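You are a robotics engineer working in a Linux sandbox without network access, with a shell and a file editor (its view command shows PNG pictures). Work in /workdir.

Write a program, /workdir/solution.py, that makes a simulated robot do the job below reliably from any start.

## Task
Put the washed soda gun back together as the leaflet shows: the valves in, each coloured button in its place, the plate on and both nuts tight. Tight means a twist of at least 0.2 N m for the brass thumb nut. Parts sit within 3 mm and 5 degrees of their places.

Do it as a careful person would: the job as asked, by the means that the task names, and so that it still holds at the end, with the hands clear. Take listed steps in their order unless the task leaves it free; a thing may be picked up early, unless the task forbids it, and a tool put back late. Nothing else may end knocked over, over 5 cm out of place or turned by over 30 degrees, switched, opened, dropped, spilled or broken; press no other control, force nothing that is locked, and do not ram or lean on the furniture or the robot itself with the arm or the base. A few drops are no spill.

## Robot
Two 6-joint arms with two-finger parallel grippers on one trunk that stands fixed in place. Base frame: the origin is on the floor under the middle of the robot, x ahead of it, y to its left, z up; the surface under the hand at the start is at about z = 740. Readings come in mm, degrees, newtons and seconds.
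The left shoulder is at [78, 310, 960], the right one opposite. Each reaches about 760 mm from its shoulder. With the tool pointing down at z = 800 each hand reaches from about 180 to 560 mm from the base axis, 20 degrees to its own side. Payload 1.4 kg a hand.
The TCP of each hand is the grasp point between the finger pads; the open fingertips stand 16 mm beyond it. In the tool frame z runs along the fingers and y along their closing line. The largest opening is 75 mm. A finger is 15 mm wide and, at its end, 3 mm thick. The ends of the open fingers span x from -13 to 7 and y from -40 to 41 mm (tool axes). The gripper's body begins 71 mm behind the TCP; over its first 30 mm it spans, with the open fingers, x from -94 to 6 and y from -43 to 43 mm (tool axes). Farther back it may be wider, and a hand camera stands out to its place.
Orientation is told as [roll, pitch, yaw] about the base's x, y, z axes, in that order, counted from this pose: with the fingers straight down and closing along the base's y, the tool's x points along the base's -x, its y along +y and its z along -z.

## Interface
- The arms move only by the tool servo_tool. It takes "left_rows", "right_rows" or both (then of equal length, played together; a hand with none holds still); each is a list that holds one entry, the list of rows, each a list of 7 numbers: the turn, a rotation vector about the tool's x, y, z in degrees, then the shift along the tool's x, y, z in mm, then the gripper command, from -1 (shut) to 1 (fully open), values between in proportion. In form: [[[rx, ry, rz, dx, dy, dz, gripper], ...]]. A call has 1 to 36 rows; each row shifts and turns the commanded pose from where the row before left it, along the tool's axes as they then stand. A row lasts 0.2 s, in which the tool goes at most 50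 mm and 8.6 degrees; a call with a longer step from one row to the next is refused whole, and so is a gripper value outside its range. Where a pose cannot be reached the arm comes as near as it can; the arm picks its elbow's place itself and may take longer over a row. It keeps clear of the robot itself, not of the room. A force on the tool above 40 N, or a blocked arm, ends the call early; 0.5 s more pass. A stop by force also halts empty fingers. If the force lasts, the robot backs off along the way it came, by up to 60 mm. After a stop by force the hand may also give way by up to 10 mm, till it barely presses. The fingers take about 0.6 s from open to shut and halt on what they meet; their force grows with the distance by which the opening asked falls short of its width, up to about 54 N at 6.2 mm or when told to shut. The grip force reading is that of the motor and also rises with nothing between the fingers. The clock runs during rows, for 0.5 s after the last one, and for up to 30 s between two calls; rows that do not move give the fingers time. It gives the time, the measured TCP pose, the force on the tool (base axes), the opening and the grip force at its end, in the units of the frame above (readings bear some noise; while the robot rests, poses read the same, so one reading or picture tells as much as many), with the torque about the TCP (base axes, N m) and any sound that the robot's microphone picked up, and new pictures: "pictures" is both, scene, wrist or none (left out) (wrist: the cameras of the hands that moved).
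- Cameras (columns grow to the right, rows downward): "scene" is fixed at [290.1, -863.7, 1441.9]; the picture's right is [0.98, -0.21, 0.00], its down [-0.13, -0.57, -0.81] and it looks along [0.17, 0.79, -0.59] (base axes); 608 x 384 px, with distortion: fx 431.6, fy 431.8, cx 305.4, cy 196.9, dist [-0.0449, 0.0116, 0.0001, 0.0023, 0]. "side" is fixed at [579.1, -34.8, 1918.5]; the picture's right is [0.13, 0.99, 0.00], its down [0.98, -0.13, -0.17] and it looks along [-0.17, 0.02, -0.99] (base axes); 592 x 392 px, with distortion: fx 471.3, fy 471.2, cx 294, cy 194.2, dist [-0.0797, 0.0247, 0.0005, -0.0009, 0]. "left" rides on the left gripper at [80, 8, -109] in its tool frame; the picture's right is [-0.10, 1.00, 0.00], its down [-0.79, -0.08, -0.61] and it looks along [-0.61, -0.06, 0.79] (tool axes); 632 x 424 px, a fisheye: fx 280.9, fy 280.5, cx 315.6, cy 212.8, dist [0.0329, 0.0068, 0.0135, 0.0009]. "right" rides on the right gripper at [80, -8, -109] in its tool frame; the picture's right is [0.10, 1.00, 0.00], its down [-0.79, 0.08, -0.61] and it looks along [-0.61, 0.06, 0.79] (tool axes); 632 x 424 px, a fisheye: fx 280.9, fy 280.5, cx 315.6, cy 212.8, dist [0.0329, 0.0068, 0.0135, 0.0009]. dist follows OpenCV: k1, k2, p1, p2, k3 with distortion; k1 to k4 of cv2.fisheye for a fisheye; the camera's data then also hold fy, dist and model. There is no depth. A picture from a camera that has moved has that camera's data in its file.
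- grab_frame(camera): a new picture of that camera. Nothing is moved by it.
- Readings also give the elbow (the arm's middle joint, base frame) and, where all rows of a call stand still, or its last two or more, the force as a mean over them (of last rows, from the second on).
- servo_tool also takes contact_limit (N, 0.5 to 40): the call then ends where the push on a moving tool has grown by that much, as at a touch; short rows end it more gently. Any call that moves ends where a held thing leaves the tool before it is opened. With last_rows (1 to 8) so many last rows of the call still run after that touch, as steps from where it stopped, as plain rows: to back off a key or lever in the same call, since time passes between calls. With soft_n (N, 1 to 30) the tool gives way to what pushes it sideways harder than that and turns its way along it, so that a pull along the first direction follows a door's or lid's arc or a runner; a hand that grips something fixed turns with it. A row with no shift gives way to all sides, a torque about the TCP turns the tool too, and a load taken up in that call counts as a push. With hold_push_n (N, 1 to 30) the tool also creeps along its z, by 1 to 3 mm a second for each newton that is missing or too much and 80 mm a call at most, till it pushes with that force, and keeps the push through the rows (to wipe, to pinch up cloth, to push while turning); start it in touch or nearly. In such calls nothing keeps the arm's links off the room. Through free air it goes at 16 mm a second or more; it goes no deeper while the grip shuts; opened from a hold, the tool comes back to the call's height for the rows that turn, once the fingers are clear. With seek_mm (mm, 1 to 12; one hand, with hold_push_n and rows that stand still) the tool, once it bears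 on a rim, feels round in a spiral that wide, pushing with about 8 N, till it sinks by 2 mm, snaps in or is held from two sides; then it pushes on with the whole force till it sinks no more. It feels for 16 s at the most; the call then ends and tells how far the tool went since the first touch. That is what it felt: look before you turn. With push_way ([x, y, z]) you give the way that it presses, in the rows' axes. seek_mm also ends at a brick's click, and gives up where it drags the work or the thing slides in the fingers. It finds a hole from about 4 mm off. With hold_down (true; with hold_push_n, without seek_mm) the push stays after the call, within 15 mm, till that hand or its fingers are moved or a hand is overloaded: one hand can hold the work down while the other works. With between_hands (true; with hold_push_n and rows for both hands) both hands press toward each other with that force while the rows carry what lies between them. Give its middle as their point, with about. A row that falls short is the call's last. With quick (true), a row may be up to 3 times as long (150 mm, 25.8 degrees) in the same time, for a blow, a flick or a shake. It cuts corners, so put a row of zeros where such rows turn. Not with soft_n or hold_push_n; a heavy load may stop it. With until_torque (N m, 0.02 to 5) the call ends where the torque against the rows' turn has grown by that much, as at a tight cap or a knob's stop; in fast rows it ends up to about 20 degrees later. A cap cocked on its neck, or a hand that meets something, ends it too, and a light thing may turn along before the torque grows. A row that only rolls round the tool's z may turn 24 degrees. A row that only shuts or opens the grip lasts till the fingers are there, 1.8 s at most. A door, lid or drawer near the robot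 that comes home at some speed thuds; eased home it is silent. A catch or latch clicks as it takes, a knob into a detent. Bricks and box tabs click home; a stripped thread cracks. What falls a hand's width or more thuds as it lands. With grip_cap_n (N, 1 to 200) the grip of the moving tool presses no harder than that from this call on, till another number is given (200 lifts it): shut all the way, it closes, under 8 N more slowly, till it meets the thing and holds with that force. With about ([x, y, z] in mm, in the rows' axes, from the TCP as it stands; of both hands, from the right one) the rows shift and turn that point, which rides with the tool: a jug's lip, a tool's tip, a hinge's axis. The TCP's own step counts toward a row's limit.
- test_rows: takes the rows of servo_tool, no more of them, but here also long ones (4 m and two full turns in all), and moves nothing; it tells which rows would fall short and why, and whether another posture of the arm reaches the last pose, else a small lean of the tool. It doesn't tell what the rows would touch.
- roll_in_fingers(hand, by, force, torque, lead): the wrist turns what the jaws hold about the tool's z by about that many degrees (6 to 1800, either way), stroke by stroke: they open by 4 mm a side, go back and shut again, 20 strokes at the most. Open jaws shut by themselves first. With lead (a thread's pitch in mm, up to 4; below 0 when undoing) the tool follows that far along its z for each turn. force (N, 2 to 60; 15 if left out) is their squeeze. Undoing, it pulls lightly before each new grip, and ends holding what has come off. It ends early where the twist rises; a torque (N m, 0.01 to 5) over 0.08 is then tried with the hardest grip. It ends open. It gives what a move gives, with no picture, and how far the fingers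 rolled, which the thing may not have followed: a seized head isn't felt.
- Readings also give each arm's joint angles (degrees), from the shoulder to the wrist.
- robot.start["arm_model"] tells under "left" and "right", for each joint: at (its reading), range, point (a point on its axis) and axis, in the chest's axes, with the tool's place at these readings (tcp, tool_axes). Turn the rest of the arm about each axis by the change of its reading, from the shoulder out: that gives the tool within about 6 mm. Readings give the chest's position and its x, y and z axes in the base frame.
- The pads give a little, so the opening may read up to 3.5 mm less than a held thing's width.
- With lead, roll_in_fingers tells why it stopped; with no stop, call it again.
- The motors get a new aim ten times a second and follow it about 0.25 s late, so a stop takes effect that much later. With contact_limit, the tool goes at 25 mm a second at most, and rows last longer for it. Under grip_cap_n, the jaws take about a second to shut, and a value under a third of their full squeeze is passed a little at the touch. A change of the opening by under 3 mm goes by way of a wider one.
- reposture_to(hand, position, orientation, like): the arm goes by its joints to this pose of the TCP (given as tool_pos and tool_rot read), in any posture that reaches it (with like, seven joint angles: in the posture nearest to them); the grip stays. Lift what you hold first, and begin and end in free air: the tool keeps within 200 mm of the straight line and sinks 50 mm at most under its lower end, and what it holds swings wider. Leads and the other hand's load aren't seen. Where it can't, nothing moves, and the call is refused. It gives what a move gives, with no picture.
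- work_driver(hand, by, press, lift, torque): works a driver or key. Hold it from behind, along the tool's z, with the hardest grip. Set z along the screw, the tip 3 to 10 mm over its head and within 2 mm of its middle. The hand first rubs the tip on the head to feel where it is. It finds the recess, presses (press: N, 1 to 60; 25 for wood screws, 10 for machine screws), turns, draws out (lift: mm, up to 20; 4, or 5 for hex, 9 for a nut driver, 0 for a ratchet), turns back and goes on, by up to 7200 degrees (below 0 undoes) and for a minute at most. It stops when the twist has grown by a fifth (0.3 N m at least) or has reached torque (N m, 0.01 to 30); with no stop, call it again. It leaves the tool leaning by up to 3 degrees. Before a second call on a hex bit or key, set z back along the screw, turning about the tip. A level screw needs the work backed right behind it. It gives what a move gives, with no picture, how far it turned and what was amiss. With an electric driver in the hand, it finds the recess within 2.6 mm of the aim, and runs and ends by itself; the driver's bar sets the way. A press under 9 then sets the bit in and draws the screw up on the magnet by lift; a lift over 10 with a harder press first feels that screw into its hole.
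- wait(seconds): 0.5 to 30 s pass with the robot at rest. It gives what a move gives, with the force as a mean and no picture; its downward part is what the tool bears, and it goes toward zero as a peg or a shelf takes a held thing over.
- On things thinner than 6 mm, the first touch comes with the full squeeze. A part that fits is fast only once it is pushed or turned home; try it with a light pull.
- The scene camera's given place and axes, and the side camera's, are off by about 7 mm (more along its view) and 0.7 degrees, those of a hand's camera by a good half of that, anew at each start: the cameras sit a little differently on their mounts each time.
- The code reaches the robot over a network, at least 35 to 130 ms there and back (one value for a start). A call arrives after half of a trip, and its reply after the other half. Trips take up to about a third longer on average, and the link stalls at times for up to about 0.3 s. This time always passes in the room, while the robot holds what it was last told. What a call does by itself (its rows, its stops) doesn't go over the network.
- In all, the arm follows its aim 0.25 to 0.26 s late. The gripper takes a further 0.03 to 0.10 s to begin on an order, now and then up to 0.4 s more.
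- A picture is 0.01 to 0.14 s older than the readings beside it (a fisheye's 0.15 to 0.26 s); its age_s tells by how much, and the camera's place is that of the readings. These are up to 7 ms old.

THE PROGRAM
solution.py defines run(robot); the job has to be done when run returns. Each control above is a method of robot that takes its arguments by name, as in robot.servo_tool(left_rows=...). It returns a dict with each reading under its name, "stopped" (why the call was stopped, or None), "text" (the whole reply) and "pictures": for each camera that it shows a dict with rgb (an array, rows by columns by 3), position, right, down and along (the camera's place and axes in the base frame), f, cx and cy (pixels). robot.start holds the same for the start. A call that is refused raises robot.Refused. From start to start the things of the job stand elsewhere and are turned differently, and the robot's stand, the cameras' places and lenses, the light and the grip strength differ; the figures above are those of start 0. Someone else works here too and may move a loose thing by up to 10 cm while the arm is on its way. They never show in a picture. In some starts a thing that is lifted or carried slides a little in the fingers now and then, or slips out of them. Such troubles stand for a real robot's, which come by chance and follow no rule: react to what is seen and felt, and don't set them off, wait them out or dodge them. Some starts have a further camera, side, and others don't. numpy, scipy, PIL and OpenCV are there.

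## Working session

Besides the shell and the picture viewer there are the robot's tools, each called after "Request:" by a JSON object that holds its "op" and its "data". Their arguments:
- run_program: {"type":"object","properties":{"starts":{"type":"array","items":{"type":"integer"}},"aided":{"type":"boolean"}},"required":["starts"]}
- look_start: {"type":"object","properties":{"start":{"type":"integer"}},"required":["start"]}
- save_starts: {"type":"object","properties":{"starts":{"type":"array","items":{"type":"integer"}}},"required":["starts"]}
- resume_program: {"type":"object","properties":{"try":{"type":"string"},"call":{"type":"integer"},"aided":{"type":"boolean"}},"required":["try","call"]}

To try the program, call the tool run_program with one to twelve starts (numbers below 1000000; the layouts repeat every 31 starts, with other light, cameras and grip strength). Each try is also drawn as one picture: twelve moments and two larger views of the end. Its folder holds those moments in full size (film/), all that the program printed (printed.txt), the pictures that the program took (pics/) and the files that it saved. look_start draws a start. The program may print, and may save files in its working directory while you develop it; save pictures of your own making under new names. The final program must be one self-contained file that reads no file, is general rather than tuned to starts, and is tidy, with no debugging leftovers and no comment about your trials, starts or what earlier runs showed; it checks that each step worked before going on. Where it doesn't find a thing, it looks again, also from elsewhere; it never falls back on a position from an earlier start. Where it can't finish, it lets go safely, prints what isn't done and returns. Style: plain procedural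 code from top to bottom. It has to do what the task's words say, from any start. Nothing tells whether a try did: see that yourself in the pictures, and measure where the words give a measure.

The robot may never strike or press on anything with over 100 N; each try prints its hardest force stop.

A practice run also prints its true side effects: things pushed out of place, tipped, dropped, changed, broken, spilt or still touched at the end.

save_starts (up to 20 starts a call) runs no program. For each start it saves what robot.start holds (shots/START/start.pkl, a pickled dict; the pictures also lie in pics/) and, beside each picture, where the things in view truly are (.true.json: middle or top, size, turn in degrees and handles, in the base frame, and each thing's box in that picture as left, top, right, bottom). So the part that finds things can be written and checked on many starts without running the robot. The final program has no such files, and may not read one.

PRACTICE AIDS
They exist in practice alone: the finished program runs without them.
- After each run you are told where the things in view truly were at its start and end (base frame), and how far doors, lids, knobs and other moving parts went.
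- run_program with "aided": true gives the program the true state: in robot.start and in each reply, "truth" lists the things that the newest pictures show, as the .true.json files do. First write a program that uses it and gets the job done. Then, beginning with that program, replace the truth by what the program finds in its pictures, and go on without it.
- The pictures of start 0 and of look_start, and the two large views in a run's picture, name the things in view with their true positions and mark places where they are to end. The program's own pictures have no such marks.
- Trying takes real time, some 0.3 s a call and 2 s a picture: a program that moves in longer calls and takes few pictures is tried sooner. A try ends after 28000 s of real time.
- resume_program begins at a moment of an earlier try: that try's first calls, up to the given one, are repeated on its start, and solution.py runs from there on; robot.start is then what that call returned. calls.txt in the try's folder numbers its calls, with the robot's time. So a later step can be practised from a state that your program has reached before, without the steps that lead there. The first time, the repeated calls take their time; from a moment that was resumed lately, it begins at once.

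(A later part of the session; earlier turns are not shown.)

```bash
cd /workdir; grep -v ' spot ' runs/036_start105/log.txt | sed -n '1120,1230p' | cut -c1-240
```

```text
909/131   . 390 l 10 [423.2   0.6 875.4] off [ 1.2  0.3 10.5] F [2.0, -0.9, 5.0] Mz -0.02 w 57.3 
909/131 put 0 arm miss [-1.21  1.02 -7.75]
910/131   . 391 l 3 [423.3   0.8 875.8] off [0.1 0.2 0.4] F [-0.3, 0.5, 0.1] Mz 0.0 w 57.3 
910/131   view 193
910/131 held [-0.43 -0.2  13.12] axis [-0.22 -0.   -0.98] moved [ 0.01  0.01 -0.07] 0.79 at [426.61   0.58 863.15] ('button', [429.0, 5.0, 863.0], 'tilt', 0, 'yaw', 1.0)
910/131 off seat [-4.63 -1.43] over entry 0.22 tilt 0.18 yaw 0.22
912/131   . 392 l 2 [422.8   1.  885.6] off [-1.2  0.8 -2.2] F [-2.2, 3.0, -2.3] Mz 0.01 w 57.3 
912/131 PRINT plate: the plate does not go on
913/131   . 393 l 5 [422.8   1.1 920.1] off [-0.2 -0.  -0.2] F [-2.3, 1.7, -1.5] Mz 0.0 w 57.3 
913/131 set down 3.67 [400.   440.   745.24] 2.28
919/132   . 394 l 24 [396.8 438.8 807.4] off [ 0.4 -0.1  4.6] F [-1.1, 0.0, 0.5] Mz 0.0 w 57.3 
919/132   view 194
921/132   . 395 l 9 [395.9 437.2 766.1] off [0.1 2.  4.1] F [0.0, 0.2, -0.3] Mz 0.0 w 57.3 
921/132 lower miss [ 0.89  1.82 -2.89] had [ 1.66 -0.27  3.94]
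924/132   . 396 l 9 [396.6 437.9 763.8] off [0.4 2.  2.8] F [0.1, 1.3, 0.1] Mz 0.01 w 57.3 
924/132 lower miss [ 0.26  1.12 -0.58] had [1.98 0.36 2.93]
927/132   . 397 l 12 [396.5 438.7 757.9] off [2.6 0.9 6.9] F [-0.4, -0.2, 4.5] Mz 0.01 w 57.3 
928/132   . 398 l 2 [396.4 438.7 758.4] off [-0.1  0.   0.5] F [-0.1, 0.7, 0.0] Mz -0.03 w 72.3 
930/132   . 399 l 7 [397.9 439.2 794.9] off [-3.  -1.3 -6.4] F [-0.1, -1.0, -0.6] Mz -0.01 w 72.3 
930/132   view 195
930/132 plate [399.14 439.32 742.41] True ('button', [399.0, 442.0, 742.0], 'tilt', 0, 'yaw', 21.0)
934/132   . 400 l 18 [413.6  28.8 959.1] off [-0.7  0.5  2.3] F [-0.4, 0.0, 0.6] Mz 0.04 w 7.8 
934/132   view 196
938/132   . 401 l 15 [ 304.3  389.3 1022. ] off [ 3.1 -0.2 -0.9] F [1.6, 0.2, 0.9] Mz 0.0 w 7.8 
943/133   . 402 r 18 [413.8 -29.4 959. ] off [-3.3 -3.9  1.6] F [-2.0, -1.1, -0.7] Mz 0.02 w 7.6 
943/133   view 197
943/138 fit gun [0.76 0.46 0.43 0.58 0.41 0.45 0.35 0.19 0.15 0.2  0.15 0.17 0.2  0.22 0.13 0.27 0.17 0.14 0.23 0.17 0.18 0.17 0.15 0.19] [425.06   1.09 837.28] -0.77 ('soda g', [454.0, 5.0, 805.0], 'tilt', 0, 'yaw', -1.0)
953/139   . 403 r 16 [ 299.9 -410.5 1021.2] off [ 2.7  0.  -1.2] F [1.4, -0.3, 1.6] Mz 0.01 w 7.6 
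956/139   . 404 l 12 [445.  211.5 875.4] off [2.2 2.  3.5] F [0.5, 0.6, 1.4] Mz -0.01 w 7.8 
956/139   view 198
956/139 board moved [ 0.18 -1.09 -0.03] [-0.01  0.    0.13] 0.47 3
956/141 gun cost 0.23 barred 0 options 0
956/141 STEP plate
956/141 PRINT plate: a plate is out of reach
959/141   . 405 l 5 [445.  212.  913.2] off [-2.   1.  -6.2] F [0.3, -0.6, -1.2] Mz 0.02 w 7.8 
962/141   . 406 l 10 [398.1   4.  958. ] off [1.8 0.1 1.3] F [-3.2, 1.2, -1.1] Mz 0.0 w 7.8 
962/141   view 199
966/141   . 407 l 15 [ 304.3  391.4 1020.5] off [ 3.1  1.8 -2.5] F [0.1, -0.8, 0.1] Mz 0.0 w 7.8 
971/142   . 408 r 18 [412.3 -29.9 959.1] off [-3.6 -3.6  1.8] F [-1.9, -1.4, -1.9] Mz 0.0 w 7.6 
971/142   view 200
971/147 fit gun [0.78 0.44 0.46 0.6  0.39 0.49 0.23 0.22 0.17 0.24 0.2  0.26 0.16 0.18 0.18 0.16 0.16 0.2  0.6  0.48 0.38 0.78 0.45 0.43] [425.18   0.67 837.31] -0.52 ('soda g', [454.0, 5.0, 805.0], 'tilt', 0, 'yaw', -1.0)
980/148   . 409 r 16 [ 301.  -410.4 1022.1] off [ 3.9  0.1 -0.3] F [0.7, -0.6, 0.9] Mz 0.01 w 7.6 
984/148   . 410 l 12 [446.1 209.8 876.5] off [3.2 0.3 4.6] F [0.3, 1.1, 0.9] Mz -0.03 w 7.8 
984/148   view 201
984/148 board moved [-0.79 -1.14 -0.02] [-0.02  0.01 -0.04] 0.48 3
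988/150   . 411 l 10 [377.2 380.8 877.2] off [ 2.9 -1.1 -1.2] F [2.0, 0.8, -0.3] Mz -0.03 w 7.8 
988/150   view 202
991/150   . 412 l 12 [337.  431.8 876.4] off [-0.  -0.3 -2. ] F [1.3, 0.4, 0.1] Mz 0.03 w 7.8 
991/150   view 203
991/152 refind plate [np.float64(0.12317313338320723), np.float64(0.3738768479645606), np.float64(0.8058761507720364), np.float64(0.26485718895536364)] [400.12 440.88 739.7 ] 0.5
991/152 gun cost 0.27 barred 0 options 0
991/152 STEP plate
991/152 PRINT plate: a plate is out of reach
995/152   . 413 l 5 [336.9 431.9 913.8] off [-2.  -0.9 -5.2] F [-2.3, -0.8, -0.8] Mz 0.06 w 7.8 
997/152   . 414 l 6 [ 299.5  388.3 1022.5] off [-1.7 -1.3 -0.5] F [-2.9, 0.1, -1.2] Mz -0.03 w 7.8 
1001/153   . 415 r 18 [413.8 -30.9 958.5] off [-2.1 -4.1  1.2] F [-1.8, -0.2, -0.8] Mz -0.02 w 7.6 
1001/153   view 204
1006/153   . 416 r 16 [ 300.4 -411.4 1021.2] off [ 3.3 -0.8 -1.2] F [2.7, -1.0, 1.3] Mz 0.02 w 7.6 
1010/153   . 417 l 17 [412.3  27.  959.5] off [-1.   0.   2.8] F [-3.0, 1.3, -0.1] Mz 0.0 w 7.8 
1010/153   view 205
1010/159 fit gun [0.78 0.46 0.45 0.6  0.42 0.48 0.21 0.22 0.14 0.3  0.18 0.15 0.17 0.17 0.14 0.13 0.13 0.16 0.21 0.22 0.14 0.3  0.18 0.15] [425.03   0.76 837.  ] -0.74 ('soda g', [454.0, 5.0, 805.0], 'tilt', 0, 'yaw', -1.0)
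1018/159   . 418 l 11 [450.1 264.2 869.7] off [-2.4  1.2 -2.2] F [2.5, 0.2, 0.7] Mz 0.01 w 7.8 
1018/159   view 206
1018/159 board moved [ 0.83  2.56 -0.03] [-0.01 -0.    0.15] 0.46 3
1023/161   . 419 l 12 [339.5 432.9 875.7] off [ 1.5 -0.8 -0. ] F [0.9, 0.5, -0.7] Mz -0.02 w 7.8 
1023/161   view 207
1026/161   . 420 l 12 [374.  383.4 875.4] off [-1.3 -0.1 -0.3] F [-0.6, 0.2, -0.5] Mz 0.02 w 7.8 
1026/161   view 208
1026/163 refind plate [np.float64(0.196971689488569), np.float64(0.07910793794465376), np.float64(0.7047585753040378), np.float64(0.2534022169308571)] [401.72 441.2  737.33] 1.2
1026/163 gun cost 0.25 barred 0 options 0
1026/163 STEP plate
1026/163 PRINT plate: a plate is out of reach
1030/163   . 421 l 5 [374.4 383.5 912.1] off [-1.8 -0.3 -6.1] F [0.3, 0.7, -0.6] Mz 0.0 w 7.8 
1034/163   . 422 l 17 [399.5  14.6 958.7] off [0.6 1.4 2.2] F [-1.3, 1.2, -0.2] Mz 0.01 w 7.8 
1034/163   view 209
1038/164   . 423 l 15 [ 305.1  388.7 1021.7] off [ 3.9 -0.9 -1.2] F [2.1, -0.2, 0.5] Mz 0.04 w 7.8 
1043/164   . 424 r 18 [414.3 -29.2 959.6] off [-1.6 -2.5  2.7] F [-2.3, -1.4, -0.9] Mz -0.03 w 7.6 
1043/164   view 210
1043/170 fit gun [0.7  0.46 0.42 0.55 0.38 0.43 0.55 0.43 0.35 0.69 0.42 0.44 0.55 0.43 0.35 0.69 0.42 0.44 0.24 0.17 0.15 0.18 0.15 0.18] [425.21   0.23 837.64] -0.74 ('soda g', [454.0, 5.0, 805.0], 'tilt', 0, 'yaw', -1.0)
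1053/170   . 425 r 16 [ 300.9 -410.8 1021.7] off [ 3.8 -0.3 -0.6] F [2.0, -0.7, 0.7] Mz 0.01 w 7.6 
1056/171   . 426 l 12 [442.5 208.4 877.3] off [-0.4 -1.1  5.4] F [0.2, 0.5, 0.2] Mz -0.03 w 7.8 
1056/171   view 211
1056/171 board moved [-0.95 -1.16 -0.02] [-0.01  0.   -0.12] 0.48 3
1060/172   . 427 l 10 [379.2 382.5 872.5] off [ 2.4 -1.3 -0.9] F [1.7, -0.4, 1.2] Mz -0.04 w 7.8 
1060/172   view 212
1063/173   . 428 l 12 [339.4 433.6 871.6] off [-0.2 -0.4 -1.8] F [1.9, 0.9, -0.1] Mz 0.03 w 7.8 
1063/173   view 213
1063/174 refind plate [np.float64(0.12296790687255141), np.float64(0.3690008104539652), np.float64(0.8093209173878008), np.float64(0.28447934621609094)] [399.86 440.69 740.18] 0.45
1063/175 gun cost 0.31 barred 0 options 0
1063/175 STEP plate
1063/175 PRINT plate: a plate is out of reach
1067/175   . 429 l 5 [340.6 434.2 909.1] off [-0.7 -0.5 -5. ] F [-0.8, -0.8, -2.0] Mz 0.02 w 7.8 
1069/175   . 430 l 6 [ 298.   389.1 1021.3] off [-3.2 -0.4 -1.7] F [-2.3, 0.7, -0.4] Mz -0.01 w 7.8 
1069/175 PRINT not done: plate, nut 1, tightening nut 1, nut 2, tightening nut 2
```

```bash
cd /workdir; grep -v ' spot ' runs/036_start105/log.txt | sed -n '856,1130p' | grep -A4 ' put ' | grep 'put \|held' | cut -c1-220 | sed -e 's/axis.*moved//' ; cat dev/s2.py; grep -n "plate" src/a_geometry.py src/b_vision.py | head -30
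```

```text
733/112 put 0 arm miss [-1.94 -0.33 -6.87]
734/113 held [-0.41 -0.22 13.48]  [-0.03 -0.02 -0.02] 0.79 at [426.47   0.21 862.99] ('button', [429.0, 5.0, 863.0], 'tilt', 0, 'yaw', 0.0)
746/114 put 0 arm miss [-0.21 -0.8  -7.86]
747/114 held [-0.34 -0.22 13.35]  [ 0.05 -0.01 -0.16] 0.8 at [428.24   2.53 862.85] ('button', [431.0, 6.0, 863.0], 'tilt', 0, 'yaw', 1.0)
758/115 put 0 arm miss [ 0.28 -1.4  -7.53]
760/115 held [-0.38 -0.18 13.4 ]  [-0.01  0.02 -0.06] 0.81 at [428.37   3.35 863.03] ('button', [431.0, 7.0, 863.0], 'tilt', 0, 'yaw', 1.0)
771/116 put 1.2 arm miss [-0.66  0.15 -7.66]
772/117 held [-0.33 -0.18 13.32]  [ 0.05 -0.   -0.15] 0.79 at [425.79   1.78 863.05] ('button', [429.0, 6.0, 863.0], 'tilt', 0, 'yaw', 1.0)
784/118 put -1.2 arm miss [-0.75  0.65 -7.63]
785/118 held [-0.35 -0.2  13.39]  [ 0.01 -0.03 -0.05] 0.79 at [428.03   1.27 863.  ] ('button', [430.0, 5.0, 863.0], 'tilt', 0, 'yaw', 1.0)
796/119 put 0 arm miss [ 0.05  0.38 -7.82]
797/119 held [-0.36 -0.19 13.36]  [ 0.04 -0.01 -0.15] 0.79 at [426.93   2.06 862.94] ('button', [429.0, 6.0, 863.0], 'tilt', 0, 'yaw', 1.0)
809/120 put 2.2 arm miss [-0.19 -0.3  -6.94]
810/120 held [-0.31 -0.18 13.28]  [ 0.04 -0.03 -0.12] 0.81 at [425.16   2.28 862.  ] ('button', [428.0, 6.0, 862.0], 'tilt', 1, 'yaw', 1.0)
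821/121 put -2.2 arm miss [ 0.99 -0.42 -8.21]
822/122 held [-0.37 -0.19 13.31]  [ 0.02  0.01 -0.12] 0.81 at [428.3    3.02 863.12] ('button', [431.0, 7.0, 863.0], 'tilt', 0, 'yaw', 1.0)
834/123 put 0 arm miss [-0.43  0.4  -7.63]
835/123 held [-0.37 -0.18 13.3 ]  [ 0.01 -0.01 -0.07] 0.79 at [427.28   1.97 862.82] ('button', [430.0, 6.0, 863.0], 'tilt', 0, 'yaw', 1.0)
846/124 put 1.2 arm miss [-1.44  0.37 -7.62]
847/124 held [-0.38 -0.19 13.26]  [ 0.01 -0.03 -0.12] 0.79 at [426.37   0.81 863.13] ('button', [429.0, 5.0, 863.0], 'tilt', 0, 'yaw', 1.0)
859/125 put -1.2 arm miss [-0.47  0.24 -7.32]
860/126 held [-0.36 -0.2  13.17]  [ 0.03 -0.02 -0.17] 0.8 at [427.64   1.36 863.25] ('button', [430.0, 5.0, 863.0], 'tilt', 0, 'yaw', 1.0)
871/127 put 0 arm miss [ 0.35 -0.33 -7.63]
872/127 held [-0.36 -0.19 13.11]  [ 0.06 -0.01 -0.19] 0.79 at [426.63   2.87 863.01] ('button', [429.0, 7.0, 863.0], 'tilt', 0, 'yaw', 1.0)
884/128 put 2.8 arm miss [-1.32  0.38 -6.48]
885/128 held [-0.37 -0.2  13.12]  [ 0.06 -0.05 -0.15] 0.81 at [424.33   1.31 862.08] ('button', [427.0, 6.0, 862.0], 'tilt', 1, 'yaw', 1.0)
896/129 put -2.8 arm miss [-0.51  0.6  -7.52]
898/130 held [-0.4  -0.2  13.12]  [ 0.01 -0.02 -0.08] 0.79 at [429.6    1.64 862.93] ('button', [433.0, 6.0, 863.0], 'tilt', 1, 'yaw', 1.0)
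909/131 put 0 arm miss [-1.21  1.02 -7.75]
910/131 held [-0.43 -0.2  13.12]  [ 0.01  0.01 -0.07] 0.79 at [426.61   0.58 863.15] ('button', [429.0, 5.0, 863.0], 'tilt', 0, 'yaw', 1.0)
from r import *
# s2.py run:n run:n ... whole views with things drawn
ims=[]
for a in sys.argv[1:]:
    run,n=a.split(':'); n=int(n)
    v,st=rview(run,n)
    try: st2=rview(run,n+1)[1]
    except Exception: st2=st
    restore(st); aim(v); T=list(st['loose'])+[st['gun'],st['board']]
    if st['held']: T.append(new_thing(st['held']['kind'],place_on(v,st['grip']['p']),v['R']@st['grip']['R']))
    im=draw(v,T,1,mask=False) if os.environ.get('RAW') is None else v['rgb'][...,::-1].copy()
    cv2.putText(im,a,(2,14),0,.5,(0,0,255)); ims.append(im)
mont(ims,2,'/workdir/v/a.png')
src/a_geometry.py:1:"""Puts the soda gun together: valves, coloured buttons, plate and two thumb nuts.
src/a_geometry.py:43:         + [dict(kind='plate', name='plate', place=0 * X)]
src/a_geometry.py:45:SEAT_ORDER = ['valve', 'button', 'plate', 'nut']
src/a_geometry.py:53:    'plate': [(0, 0, -2.5, 2.5, 69, 29, 9)],
src/a_geometry.py:62:RADIUS = {'valve': 15, 'button': 14, 'nut': 17, 'plate': 75, 'board': 365, 'gun': 180, 'leaflet': 260, 'wall': 1300, 'stand': 520}
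src/a_geometry.py:231:    if thing['kind'] == 'plate':
src/a_geometry.py:240:    for thing in (job.board, job.plate, job.gun):
src/b_vision.py:115:    edges['plate'] = ([rim(p + 2.5 * Z, 9.15, 3) for p in PORTS] + [rim(p + 2.5 * Z, 3.5, 2) for p in STUDS]
src/b_vision.py:116:                      + [top_outline(SOLIDS['plate'][0], 4, 0.5)])
```

```bash
cd /workdir/dev; rm -f ../v/a.png; python s2.py 036_start105:149 036_start105:152 036_start105:154 036_start105:163; ls ../v/a.png v/a.png 2>/dev/null
```

```text
../v/a.png
```

View /workdir/v/a.png

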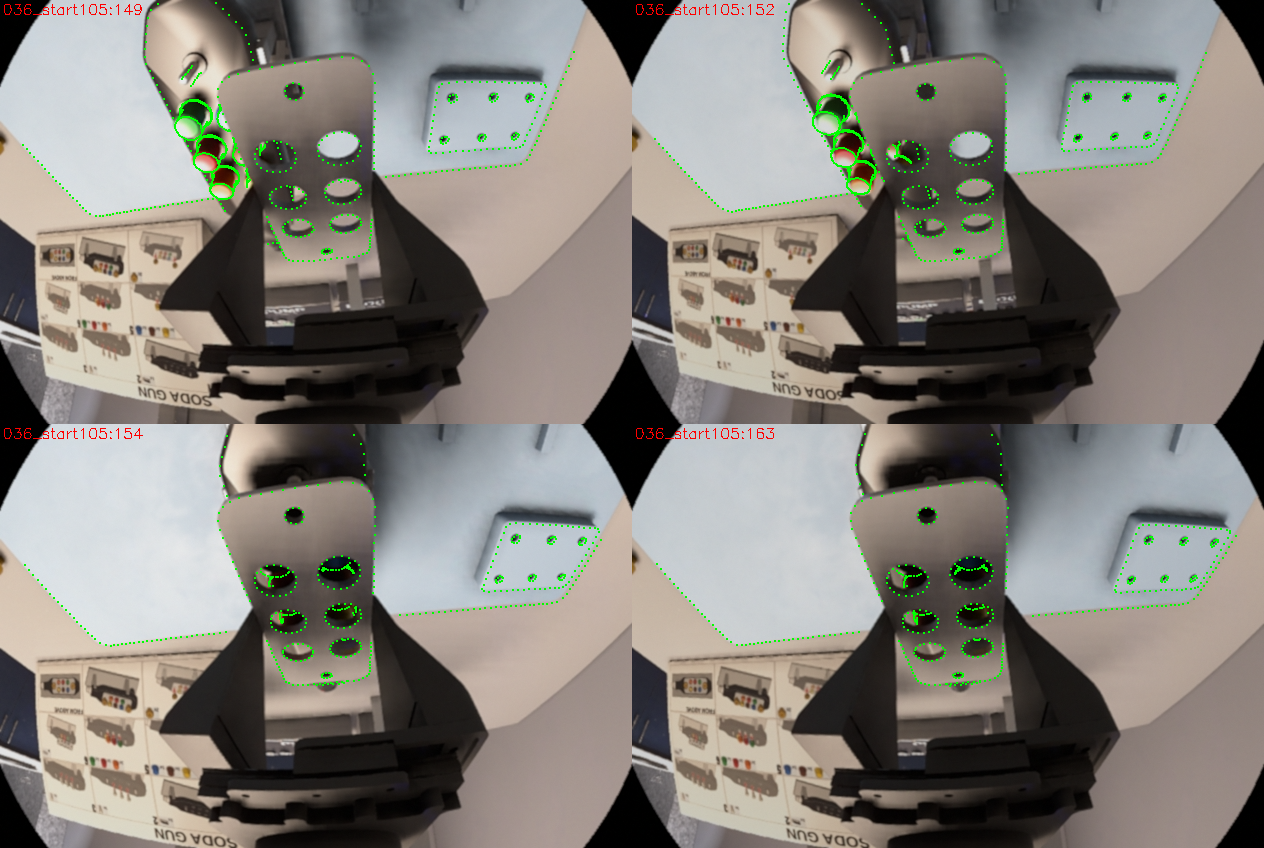

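```bash
cd /workdir; for d in runs/03[456]_*; do n=$(grep -v ' spot ' $d/log.txt | awk '/FIT plate/{f=1} /STEP nut/{f=0} f' | grep -c ' put '); echo -n "$(basename $d):$n "; done; echo; cat src/b_vision.py | sed -n 60,307p
```

```text
034_start15:1 034_start16:1 034_start17:4 034_start19:1 034_start23:1 034_start25:1 034_start27:1 034_start29:0 034_start30:1 034_start4:1 034_start52:1 035_start34:0 035_start35:1 035_start41:1 035_start49:1 035_start50:1 035_start51:1 035_start55:1 035_start56:0 035_start58:1 035_start60:1 035_start61:4 035_start83:1 036_start100:1 036_start101:1 036_start102:1 036_start104:1 036_start105:15 036_start106:1 036_start107:1 036_start119:3 036_start124:7 036_start125:2 036_start126:1 036_start129:1 
                cv2.fillConvexPoly(mask, cv2.convexHull(project(view, place_on(view, part)).round().astype(np.int32)), 0)
    return cv2.erode(mask, np.ones((2 * margin + 1,) * 2, np.uint8), borderValue=0)


def in_sight(view, area, points, things):
    seen = np.ones(len(points), bool) if area is None else sample(area, project(view, points)) > 0
    sight = unit(points - view['eye'])
    for thing in things:
        middle = thing['p'] - view['eye']
        near = seen & (middle @ middle - np.maximum(sight @ middle, 0) ** 2 < RADIUS[thing['kind']] ** 2)
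        if near.any():
            seen[near] = ~hidden_by(thing, points[near], view['eye'])
    return seen


# ---------------------------------------------------------------- the edges that things show
# An edge point is a row: place, direction, weight, shade. Seen from outside, the picture is
# brighter to the left of the direction for shade 1 and darker for -1; 0 leaves it open.

def polyline(corners, step, weight=1.0, shade=0):
    rows = []
    for a, b in zip(corners, corners[1:]):
        a, b = np.array(a, float), np.array(b, float)
        count = max(1, round(length(b - a) / step))
        rows += [np.r_[a + (b - a) * (k + 0.5) / count, unit(b - a), weight, shade] for k in range(count)]
    return np.array(rows)


def rim(middle, radius, step, weight=1.0, shade=0):
    count = max(8, int(2 * np.pi * radius / step))
    angle, zero = np.arange(count) * 2 * np.pi / count, np.zeros(count)
    cos, sin = np.cos(angle), np.sin(angle)
    return np.c_[middle + radius * np.c_[cos, sin, zero], -sin, cos, zero, zero + weight, zero + shade]


def top_outline(solid, step, weight=1.0, shade=0):
    x, y, _, z, half_x, half_y, radius = solid
    corners = [(x + sx * (half_x - radius) + radius * np.cos(a), y + sy * (half_y - radius) + radius * np.sin(a), z)
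               for k, (sx, sy) in enumerate([(1, 1), (-1, 1), (-1, -1), (1, -1)]) for a in (k + np.arange(3) / 2) * np.pi / 2]
    return polyline(corners + corners[:1], step, weight, shade)


def flanks(solid, eye, step, weight):
    """The two sides of a round prism as they are seen from the eye."""
    x, y, bottom, top, radius = solid[:5]
    side = unit(np.array([y - eye[1], eye[0] - x, 0])) * radius
    steep = max(0.2, length(unit(eye - [x, y, top])[:2]))
    heights = np.arange(bottom + 0.7, top - 0.5, step / steep)
    return np.vstack([np.c_[[x, y, 0] + s * side + np.outer(heights, Z), np.tile(np.r_[Z, weight, 0], (len(heights), 1))]
                      for s in (-1, 1)])


def fixed_edges():
    side = [(x, -y, 0) for x, y in GUN_SIDE] + [(x, y, 0) for x, y in GUN_SIDE[::-1]]
    edges = {kind: [rim(z * Z, r, 1.3, weight) for r, z, weight in rims] for kind, rims in RIMS.items()}
    edges['plate'] = ([rim(p + 2.5 * Z, 9.15, 3) for p in PORTS] + [rim(p + 2.5 * Z, 3.5, 2) for p in STUDS]
                      + [top_outline(SOLIDS['plate'][0], 4, 0.5)])
    edges['board'] = ([top_outline(SOLIDS['board'][0], 8, 0.7, 1), top_outline(SOLIDS['board'][1], 8, 0.3, 1)]
                      + [rim(p, 4.5, 3, 1, -1) for p in RACK_HOLES])
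    edges['port'] = [rim(0 * Z, 4.3, 2, 1, -1), rim(0 * Z, 6.25, 2.5, 1, 1)]
    edges['gun'] = [rows + np.r_[p, [0] * 5] for p in PORTS for rows in edges['port']] + [polyline(side + side[:1], 5, 0.3, -1)]
    ends = np.vstack([polyline(side + side[:1], 2, 1, -1), top_outline(SOLIDS['gun'][2], 3)])
    edges['gun ends'] = [ends[np.abs(ends[:, 0]) > 90]]
    edges['leaflet'] = [top_outline(SOLIDS['leaflet'][0], 10)]
    return {kind: np.vstack(rows) for kind, rows in edges.items()}


EDGES = fixed_edges()


def edges_of(thing, view):
    """Edge points of a thing and of what is seated on it, in the base frame."""
    kind, eye = thing['kind'], (view['eye'] - thing['p']) @ thing['R']
    if kind == 'fingers':
        rows = []
        for side in (1, -1):
            front, outer, back, _ = finger_corners(view['width'], side).reshape(4, -1, 3)
            rows.append(polyline([*outer[3:], front[-1]], 1.5, 1, -side))
            if view['width'] > 30:
                rows.append(polyline([front[-1], *back[:2:-1]], 1.5, 0.5, -side))
        rows = np.vstack(rows)
        rows[:, :3] -= job.mount[view['hand']]['p']
    else:
        round_ones = SOLIDS[kind] if kind in RIMS else SOLIDS[kind][6:8] if kind == 'gun' else []
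        rows = np.vstack([EDGES[kind]] + [flanks(solid, eye, 1.3, 1.3) for solid in round_ones if solid[3] - solid[2] > 3])
    rows = np.c_[place_on(thing, rows[:, :3]), rows[:, 3:6] @ thing['R'].T, rows[:, 6:]]
    return np.vstack([rows] + [edges_of(rider, view) for rider in thing['riders']])


def in_picture(view, rows):
    """Pixels of edge points, and their normals, which point to the left of the edge."""
    pixels = project(view, rows[..., :3])
    along = unit(project(view, rows[..., :3] + 0.05 * rows[..., 3:6]) - pixels)
    return pixels, np.stack([along[..., 1], -along[..., 0]], -1)


def tint_of(kind, coarse):
    """The mix of colours in which a thing's shaded edges stand out; from afar the board is told by its blue alone."""
    return np.array([0.58] * 3 if kind != 'board' else [-1, 0, 1] if coarse else [-0.6, 0.2, 0.8], np.float32)


def nearest_edges(image, pixels, normals, shade, tint, reach):
    """How far along its normal each point is from an edge of the picture, and how clear that edge is."""
    steps = np.arange(-np.ceil(reach) - 2, np.ceil(reach) + 3)
    along = normals[:, ::-1] * [1, -1]
    strip = sample(image, pixels[:, None] + steps[:, None] * normals[:, None] + np.multiply.outer([-1, 0, 1], along)[:, :, None])
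    slope = (strip[:, :, 2:] - strip[:, :, :-2]).mean(0) / 2
    askew = length(strip[2, :, 1:-1] - strip[0, :, 1:-1]) / 2
    strength = np.where(shade[:, None] == 0, length(slope), np.maximum(shade[:, None] * (slope @ tint), 0))
    clear = (strength ** 2 / (strength ** 2 + 2 * askew ** 2 + 20))[:, 1:-1]
    before, here, after = strength[:, :-2], strength[:, 1:-1], strength[:, 2:]
    offset = steps[2:-2] + np.clip(0.5 * (before - after) / np.minimum(before - 2 * here + after, -1e-6), -0.5, 0.5)
    merit = (here >= before) * (here >= after) * clear * here ** 0.3 * np.exp(-0.7 * (offset / reach) ** 2)
    best = np.arange(len(pixels)), merit.argmax(1)
    return offset[best], clear[best] * (merit[best] > 0)


def camera_motion(view):
    """How the camera shifts and turns for one degree of each joint."""
    columns = []
    for step in np.eye(6) * 0.01:
        moved = dict(view, play=view['play'] + step)
        aim(moved)
        columns.append(np.r_[moved['eye'] - view['eye'], turn_of(moved['axes'] @ view['axes'].T)] / 0.01)
    return np.array(columns).T


def adjust(views, things, doubts, reaches, others=(), calibrate=False, axes=np.eye(3)):
    """Moves things till their edges lie on those of the pictures; returns for each the share that does.

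    doubts tells how far each thing may be off, as three shifts along and three turns about the axes.
    With calibrate, the arms' errors and each view's joint play are found along with them.
    """
    doubt, moved = list(np.broadcast_to(doubts, (len(things), 6))), [np.zeros(6)] * len(things)
    hands = sorted({view['hand'] for view in views})
    if calibrate:
        doubt += ARM_DOUBT * len(hands) + [[0.1, 0.1, 0.1, 0.15, 0.15, 0.15]] * len(views)
        moved += [row for hand in hands for row in job.errors[hand]] + [view['play'] for view in views]
    stiff, moved = np.ravel(doubt) ** -2.0, np.ravel(moved)
    blockers = [one for thing in [*things, *others] for one in [thing] + thing['riders'] if one['kind'] in SOLIDS]
    sights = []
    for i, view in enumerate(views):
        area = open_area(view, 2) if blockers else np.ones(view['rgb'].shape[:2], np.uint8)
        for k, thing in enumerate(things):
            rows = edges_of(thing, view)
            rows = rows[in_sight(view, area, rows[:, :3], blockers)]
            rows[:, 6] *= np.minimum(1, 170 / length(rows[:, :3] - view['eye']))
            if len(rows):
                sights.append((i, k, (rows[:, :3] - thing['p']) @ thing['R'], rows[:, 3:6] @ thing['R'], rows[:, 6:]))
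    motions = [camera_motion(view) for view in views] if calibrate else None
    for reach in reaches:
        normal_matrix, pull = np.diag(stiff), -stiff * moved
        matched, offered, shown = np.zeros(len(things)), np.zeros(len(things)), None
        for i, k, local, way, rest in sights:
            view, thing = views[i], things[k]
            if shown != i:
                shown, image = i, smoothed(view, max(0.6, reach / 10))
            points = place_on(thing, local)
            pixels, normals = in_picture(view, np.c_[points, way @ thing['R'].T])
            miss, clear = nearest_edges(image, pixels, normals, rest[:, 1], tint_of(thing['kind'], reach > 8), reach)
            slope = ((project(view, points + 0.01 * np.eye(3)[:, None]) - pixels) * normals).sum(-1).T / 0.01
            jacobian, blocks = np.c_[slope @ axes, np.radians(np.cross(points - thing['p'], slope)) @ axes], [k]
            if calibrate:
                by_joint = -np.c_[slope, np.radians(np.cross(points - view['eye'], slope))] @ motions[i]
                by_stance = -np.c_[slope, np.radians(np.cross(points - SHOULDER[view['hand']], slope))]
                jacobian, arm = np.c_[jacobian, by_joint, by_stance, by_joint], len(things) + 2 * hands.index(view['hand'])
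                blocks += [arm, arm + 1, len(things) + 2 * len(hands) + i]
            weight = rest[:, 0] * clear / (1 + (miss / (0.4 * reach)) ** 2) / max(1.2, 0.8 * reach) ** 2
            index = np.ravel(6 * np.array(blocks)[:, None] + np.arange(6))
            normal_matrix[np.ix_(index, index)] += jacobian.T @ (jacobian * weight[:, None])
            pull[index] += jacobian.T @ (weight * miss)
            matched[k] += rest[:, 0] @ (clear * np.exp(-0.5 * miss ** 2))
            offered[k] += rest[:, 0].sum()
        step = np.linalg.solve(normal_matrix, pull)
        moved = moved + step
        for thing, change in zip(things, step.reshape(-1, 6)):
            shift_thing(thing, axes @ change[:3], turn(axes @ change[3:]))
        if calibrate:
            found = moved.reshape(-1, 6)[len(things):]
            job.errors.update(zip(hands, found[:2 * len(hands)].reshape(-1, 2, 6)))
            for view, play in zip(views, found[2 * len(hands):]):
                view['play'] = play
                aim(view)
    return matched / (offered + 3)


def find_mount(hand, views):
    """Corrects the camera's place on the hand by where its pictures show the fingers, starting from several guesses."""
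    mount, guesses = job.mount[hand], np.c_[tuple(combinations((0, -7, 7, -14, 14), (0, -7, 7, -14, 14)))]
    own = [dict(view, eye=mount['p'], axes=mount['R']) for view in views]
    guesses = [new_thing('fingers', mount['p'] + mount['R'][:, :2] @ guess, np.eye(3)) for guess in guesses]
    shares = [adjust(own[-2:], [one], [5, 5, 5, 0.1, 0.1, 0.1], (12, 9, 6, 4, 3, 2))[0] for one in guesses]
    fingers = new_thing('fingers', guesses[int(np.argmax(shares))]['p'], np.eye(3))
    share = adjust(own, [fingers], [4, 4, 4, 0.3, 0.3, 0.3], (9, 6, 4, 3, 2, 1.5, 1.5))[0]
    trace('mount', hand, fingers['p'] - mount['p'], share, np.sort(shares)[::-1])  #DEV
    job.mount[hand] = dict(p=mount['p'] + (mount['p'] - fingers['p']) @ fingers['R'], R=fingers['R'].T @ mount['R'])
    for view in views:
        aim(view)


def locate(kind, views, height, cell):
    """Searches the whole table for a flat thing whose top is at this height; it may come out end for end."""
    xs, ys = [start + cell * np.arange(cv2.getOptimalDFTSize(int(span / cell))) for start, span in ((80, 760), (-560, 1120))]
    grid = np.stack([*np.meshgrid(xs, ys), np.full((len(ys), len(xs)), height)], -1)
    rows = EDGES[kind]
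    power = 1 if rows[:, 7].any() else 2
    field, count = 0, 0.3
    for view in views:
        pixels = project(view, grid)
        weight = cv2.erode(sample(open_area(view), pixels), np.ones((5, 5), np.uint8))
        weight = weight * np.minimum(1, 300 / length(grid - view['eye'])) ** 2
        plan = cv2.GaussianBlur(sample(smoothed(view, cell / 3) @ tint_of(kind, True), pixels), (0, 0), 0.8)
        slope = cv2.Sobel(plan, -1, 1, 0) + 1j * cv2.Sobel(plan, -1, 0, 1)
        field, count = field + weight * (slope / np.sqrt(np.abs(slope) ** 2 + 40 ** 2)) ** power, count + weight
    spectrum = fft2((field / count).astype(np.complex64))
    best = -np.inf, None
    for yaw in np.arange(-180, 0, 1.2 * cell if kind != 'board' else 2):
        R = about(Z, yaw)
        column, row = np.rint(rows[:, :3] @ R.T / cell)[:, :2].astype(int).T
        left = 1j * (rows[:, 3:6] @ R.T @ [1, 1j, 0])
        pattern = np.zeros(spectrum.shape, np.complex64)
        np.add.at(pattern, (row, column), (left * rows[:, 7] if power == 1 else left ** 2) * rows[:, 6])
        scores = ifft2(spectrum * fft2(pattern).conj()).real
        if scores.max() > best[0]:
            best = scores.max(), new_thing(kind, grid.reshape(-1, 3)[scores.argmax()] - SOLIDS[kind][0, 3] * Z, R)
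    return best[1]


def find_board(hand, views):
    """Finds the board together with the arm's errors, trying several guesses of the wrist's."""
    best = 0, None
    for flex, side in ((0, 0), (4, 0), (-4, 0), (0, 4), (0, -4), (7, 0), (-7, 0)):
        job.errors[hand] = np.array([[0, 0, 0, flex, side, 0], np.zeros(6)])
        for view in views:
            view['play'] = np.zeros(6)
            aim(view)
        board = locate('board', views, BOARD, 8)
        adjust(views, [board], [30, 30, 0.1, 0.05, 0.05, 8], (30, 25, 20, 14, 10), calibrate=True)
        share = adjust(views, [board], [30, 30, 0.1, 0.05, 0.05, 8], (7, 5, 4, 3, 2), calibrate=True)[0]
        if share > best[0]:
            best = share, board, job.errors[hand], [view['play'] for view in views]
        if share > 0.55:
            break
    share, board, job.errors[hand], plays = best
    for view, play in zip(views, plays):
        view['play'] = play
        aim(view)
    return board, share
```

```bash
cd /workdir; cat dev/r.py dev/hook.py; sed -n 25,75p src/a_geometry.py
```

```text
from h import *
def rview(run,n):
    v,st=pickle.load(open('/workdir/runs/%s/views/%03d.pkl'%(run,n),'rb')); v['rgb']=cv2.imdecode(v['rgb'],1); v.setdefault('area',open_area(v,7)); return v,st
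def restore(st):
    for k,x in st.items(): setattr(job,k,x)
def rviews(run):
    N=len(glob.glob('/workdir/runs/%s/views/*'%run)); return [rview(run,n) for n in range(1,N+1)]
def truth_of(V):
    T={}
    for v in V:
        for t in v.get('truth') or []: T[(t['name'],tuple(t['centre']))]=t
    return [dict(t,kind=kind_of(t)) for t in T.values() if kind_of(t)]
def cropped(v,t,n=34,sc=3,both=True):
    u=project(v,t['p']); im=cv2.copyMakeBorder(v['rgb'][...,::-1],n,n,n,n,0); x,y=np.clip(np.rint(u).astype(int),0,[631,423])
    a=cv2.resize(im[y:y+2*n,x:x+2*n],None,fx=sc,fy=sc,interpolation=cv2.INTER_CUBIC); b=a.copy()
    rows=edges_of(t,v); rows=rows[in_sight(v,open_area(v,2),rows[:,:3],[t]+t['riders'])]
    for q in (project(v,rows[:,:3])-[x-n,y-n]+.5)*sc-.5:
        i,j=np.rint(q).astype(int)
        if 0<=i<len(a) and 0<=j<len(a): b[j,i]=(0,255,0) if t['kind']!='button' else (255,0,255)
    return np.hstack([a,b]) if both else b
_restore=restore
def restore(st):
    _restore(st)
    if 'offsets' in st: job.errors={h:np.array([st['offsets'][h]+[0,.6,.2,0,0,0],-STANCE]) for h in HANDS}


# ---- development hooks
import pickle as _pickle, builtins as _b, time as _time, os as _os, sys as _sys
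np.set_printoptions(precision=2, suppress=True, linewidth=200)
cv2.setNumThreads(1)
_n = [0]
def trace(*a):
    with open('log.txt', 'a') as f:
        _b.print('%.0f/%.0f' % (getattr(job, 'reply', {}).get('clock', 0), _time.process_time()), *[round(float(x), 2) if isinstance(x, (float, np.floating)) else x for x in a], file=f)
def print(*a):
    _b.print(*a); trace('PRINT', *a)
_calls = [0]
def said(hand, goal, rows, stopped):
    r = job.reply; _calls[0] += 1
    p = tool_pose(hand, joints_of(hand))[0]
    trace('  .', _calls[0], hand[0], rows, p.round(1), 'off', (p - tool_pose(hand, goal)[0]).round(1), 'F', r[hand + '_contact_force'], 'Mz', r[hand + '_moment'][2], 'w', r[hand + '_width'], stopped or '',
          *[(k, r[k]) for k in r if not k.startswith(('left_', 'right_', 'chest', 'stopped', 'text', 'clock', 'truth', 'pictures')) and 'joints allow' not in k])
_new_view = new_view
def _bare(t): return t and {k: ([_bare(r) for r in v] if k == 'riders' else v) for k, v in t.items() if k != 'views'}
def new_view(hand, reply):
    v = _new_view(hand, reply); _n[0] += 1; v['n'] = _n[0]; v['truth'] = reply.get('truth')
    _os.makedirs('views', exist_ok=True)
    state = {k: getattr(job, k, None) for k in ('errors', 'mount', 'board', 'plate', 'gun', 'leaflet', 'wall', 'drags', 'loose', 'held', 'grip', 'lag', 'command', 'width')}
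    state['call'] = _calls[0]
    _pickle.dump((dict(v, rgb=cv2.imencode('.png', v['rgb'], [cv2.IMWRITE_PNG_COMPRESSION, 1])[1]), state), open('views/%03d.pkl' % _n[0], 'wb'))
    trace('  view', _n[0])
    return v
def true_near(view, kind, p):
    T = [t for t in view.get('truth') or [] if {'gun': 'body', 'button': 'gun button'}.get(kind, kind) in t['name']]
    if not T: return None
    t = min(T, key=lambda t: length(np.array(t['centre']) - p))
    return t['name'][:6], t['centre'], 'tilt', t.get('tilt'), 'yaw', t.get('yaw')
# How far the gears of each joint give when upper arm, forearm and hand are level, and when the hand points sideways.
SAG = np.array([(0, 0.3, 0, 0, 0, 0), (0, 0.27, 0.06, 0, 0, 0), (0, 0.1, 0, 0.58, 0, 0), (0, 0, 0, 0, -0.85, 0)])
# How a shoulder usually stands off its place, as shift and turn, and how much that and the joints' offsets vary.
STANCE = np.array([0, 0, -0.5, 0, -0.95, 0])
ARM_DOUBT = [[0.4, 0.15, 0.25, 2.2, 1.5, 2.2], [9, 2.5, 1.5, 0.1, 0.22, 0.01]]

# A finger, in slices along the tool's z: z, x of its back edge, y of its inner and outer side. Its front is flat.
FINGER_FRONT = 6.6
FINGER = np.array([(-71, -94, 4, 24), (-50, -72, 3, 24), (-32, -51.5, 2.2, 16.3), (-20, -38.4, 1.6, 11.25),
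                   (-12, -31.8, 1.2, 7.9), (-7, -27.7, 0.95, 6.7), (5, -17.2, 0.4, 4.7), (16.5, -3.5, -0.2, 2.7)])

# The gun as the leaflet shows it, x toward the hose. Ports and colours are in the leaflet's order.
PORTS = np.array([(x, y, 0.0) for y in (14, -14) for x in (-28, 0, 28)])
COLOURS = ['blue', 'brown', 'yellow', 'green', 'red', 'orange']
STUDS = np.array([(-58.0, 0, 0), (58.0, 0, 0)])
GUN_SIDE = [(-98, 12), (-95, 17), (-71, 31), (72, 31), (101, 15.5), (127, 15)]
SEATS = ([dict(kind='valve', name='valve %d' % (k + 1), place=port) for k, port in enumerate(PORTS)]
         + [dict(kind='button', name=colour + ' button', place=port, colour=colour) for port, colour in zip(PORTS, COLOURS)]
         + [dict(kind='plate', name='plate', place=0 * X)]
         + [dict(kind='nut', name='nut %d' % (k + 1), place=stud) for k, stud in enumerate(STUDS)])
SEAT_ORDER = ['valve', 'button', 'plate', 'nut']
RACK_HOLES = np.array([(x, y, 18.0) for y in (35, 85) for x in (-275, -230, -185)])

# Things as upright prisms with round corners: x, y, bottom, top, half length, half width, corner radius.
SOLIDS = {kind: np.array(rows, float) for kind, rows in {
    'valve': [(0, 0, -13.5, 3.5, 4, 4, 4), (0, 0, 3.5, 13.5, 6, 6, 6)],
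    'button': [(0, 0, -8.5, -7, 10.5, 10.5, 10.5), (0, 0, -7, 8, 8.45, 8.45, 8.45)],
    'nut': [(0, 0, -11, -0.7, 6.1, 6.1, 6.1), (0, 0, -0.7, 11, 12.6, 12.6, 12.6)],
    'plate': [(0, 0, -2.5, 2.5, 69, 29, 9)],
    'board': [(0, 0, -10, 0, 330, 150, 14), (-230, 60, 0, 18, 62, 42, 6), (-150, -70, 0, 9, 36, 22, 8)],
    'gun': [(0, 0, -27, 0, 98, 31, 30), (110, 0, -27, 0, 46, 15, 4), (25, 0, -87, -82, 123, 45, 1),
            (-50, 0, -82, -12, 8, 37, 1), (110, 0, -82, -8, 8, 22, 1), (-80, 0, -65, -27, 14, 14, 14),
            (-58, 0, 0, 23, 3, 3, 3), (58, 0, 0, 23, 3, 3, 3), (-58, 0, 0, 4, 6, 6, 6), (58, 0, 0, 4, 6, 6, 6)],
    'leaflet': [(0, 0, -40, 0, 210, 149, 1)],
    'wall': [(0, 0, -100, 900, 200, 900, 1)],
    'stand': [(0, 0, -900, -25, 156, 440, 5), (60, 300, -100, 130, 85, 85, 85), (60, -300, -100, 130, 85, 85, 85)],
}.items()}
RADIUS = {'valve': 15, 'button': 14, 'nut': 17, 'plate': 75, 'board': 365, 'gun': 180, 'leaflet': 260, 'wall': 1300, 'stand': 520}

# Rims that show on the small parts: radius, height, weight.
RIMS = {
    'valve': [(3.0, -13.3, .3), (4.25, -9.3, .8), (4.25, -8.1, .5), (4.25, -2.15, .8), (4.25, -1.15, .5),
              (5.9, 3.5, .7), (5.8, 13.3, 1)],
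    'button': [(10.5, -8.4, 1), (10.5, -7, .7), (8.35, 7.8, 1), (6.7, -8.5, 1.3)],
    'nut': [(6.2, -11, 1), (12.5, -0.5, .8), (12.4, 10.9, 1), (3.1, 11, 2), (3.1, -11, 2)],
}

job = SimpleNamespace()


class Trouble(Exception):
```

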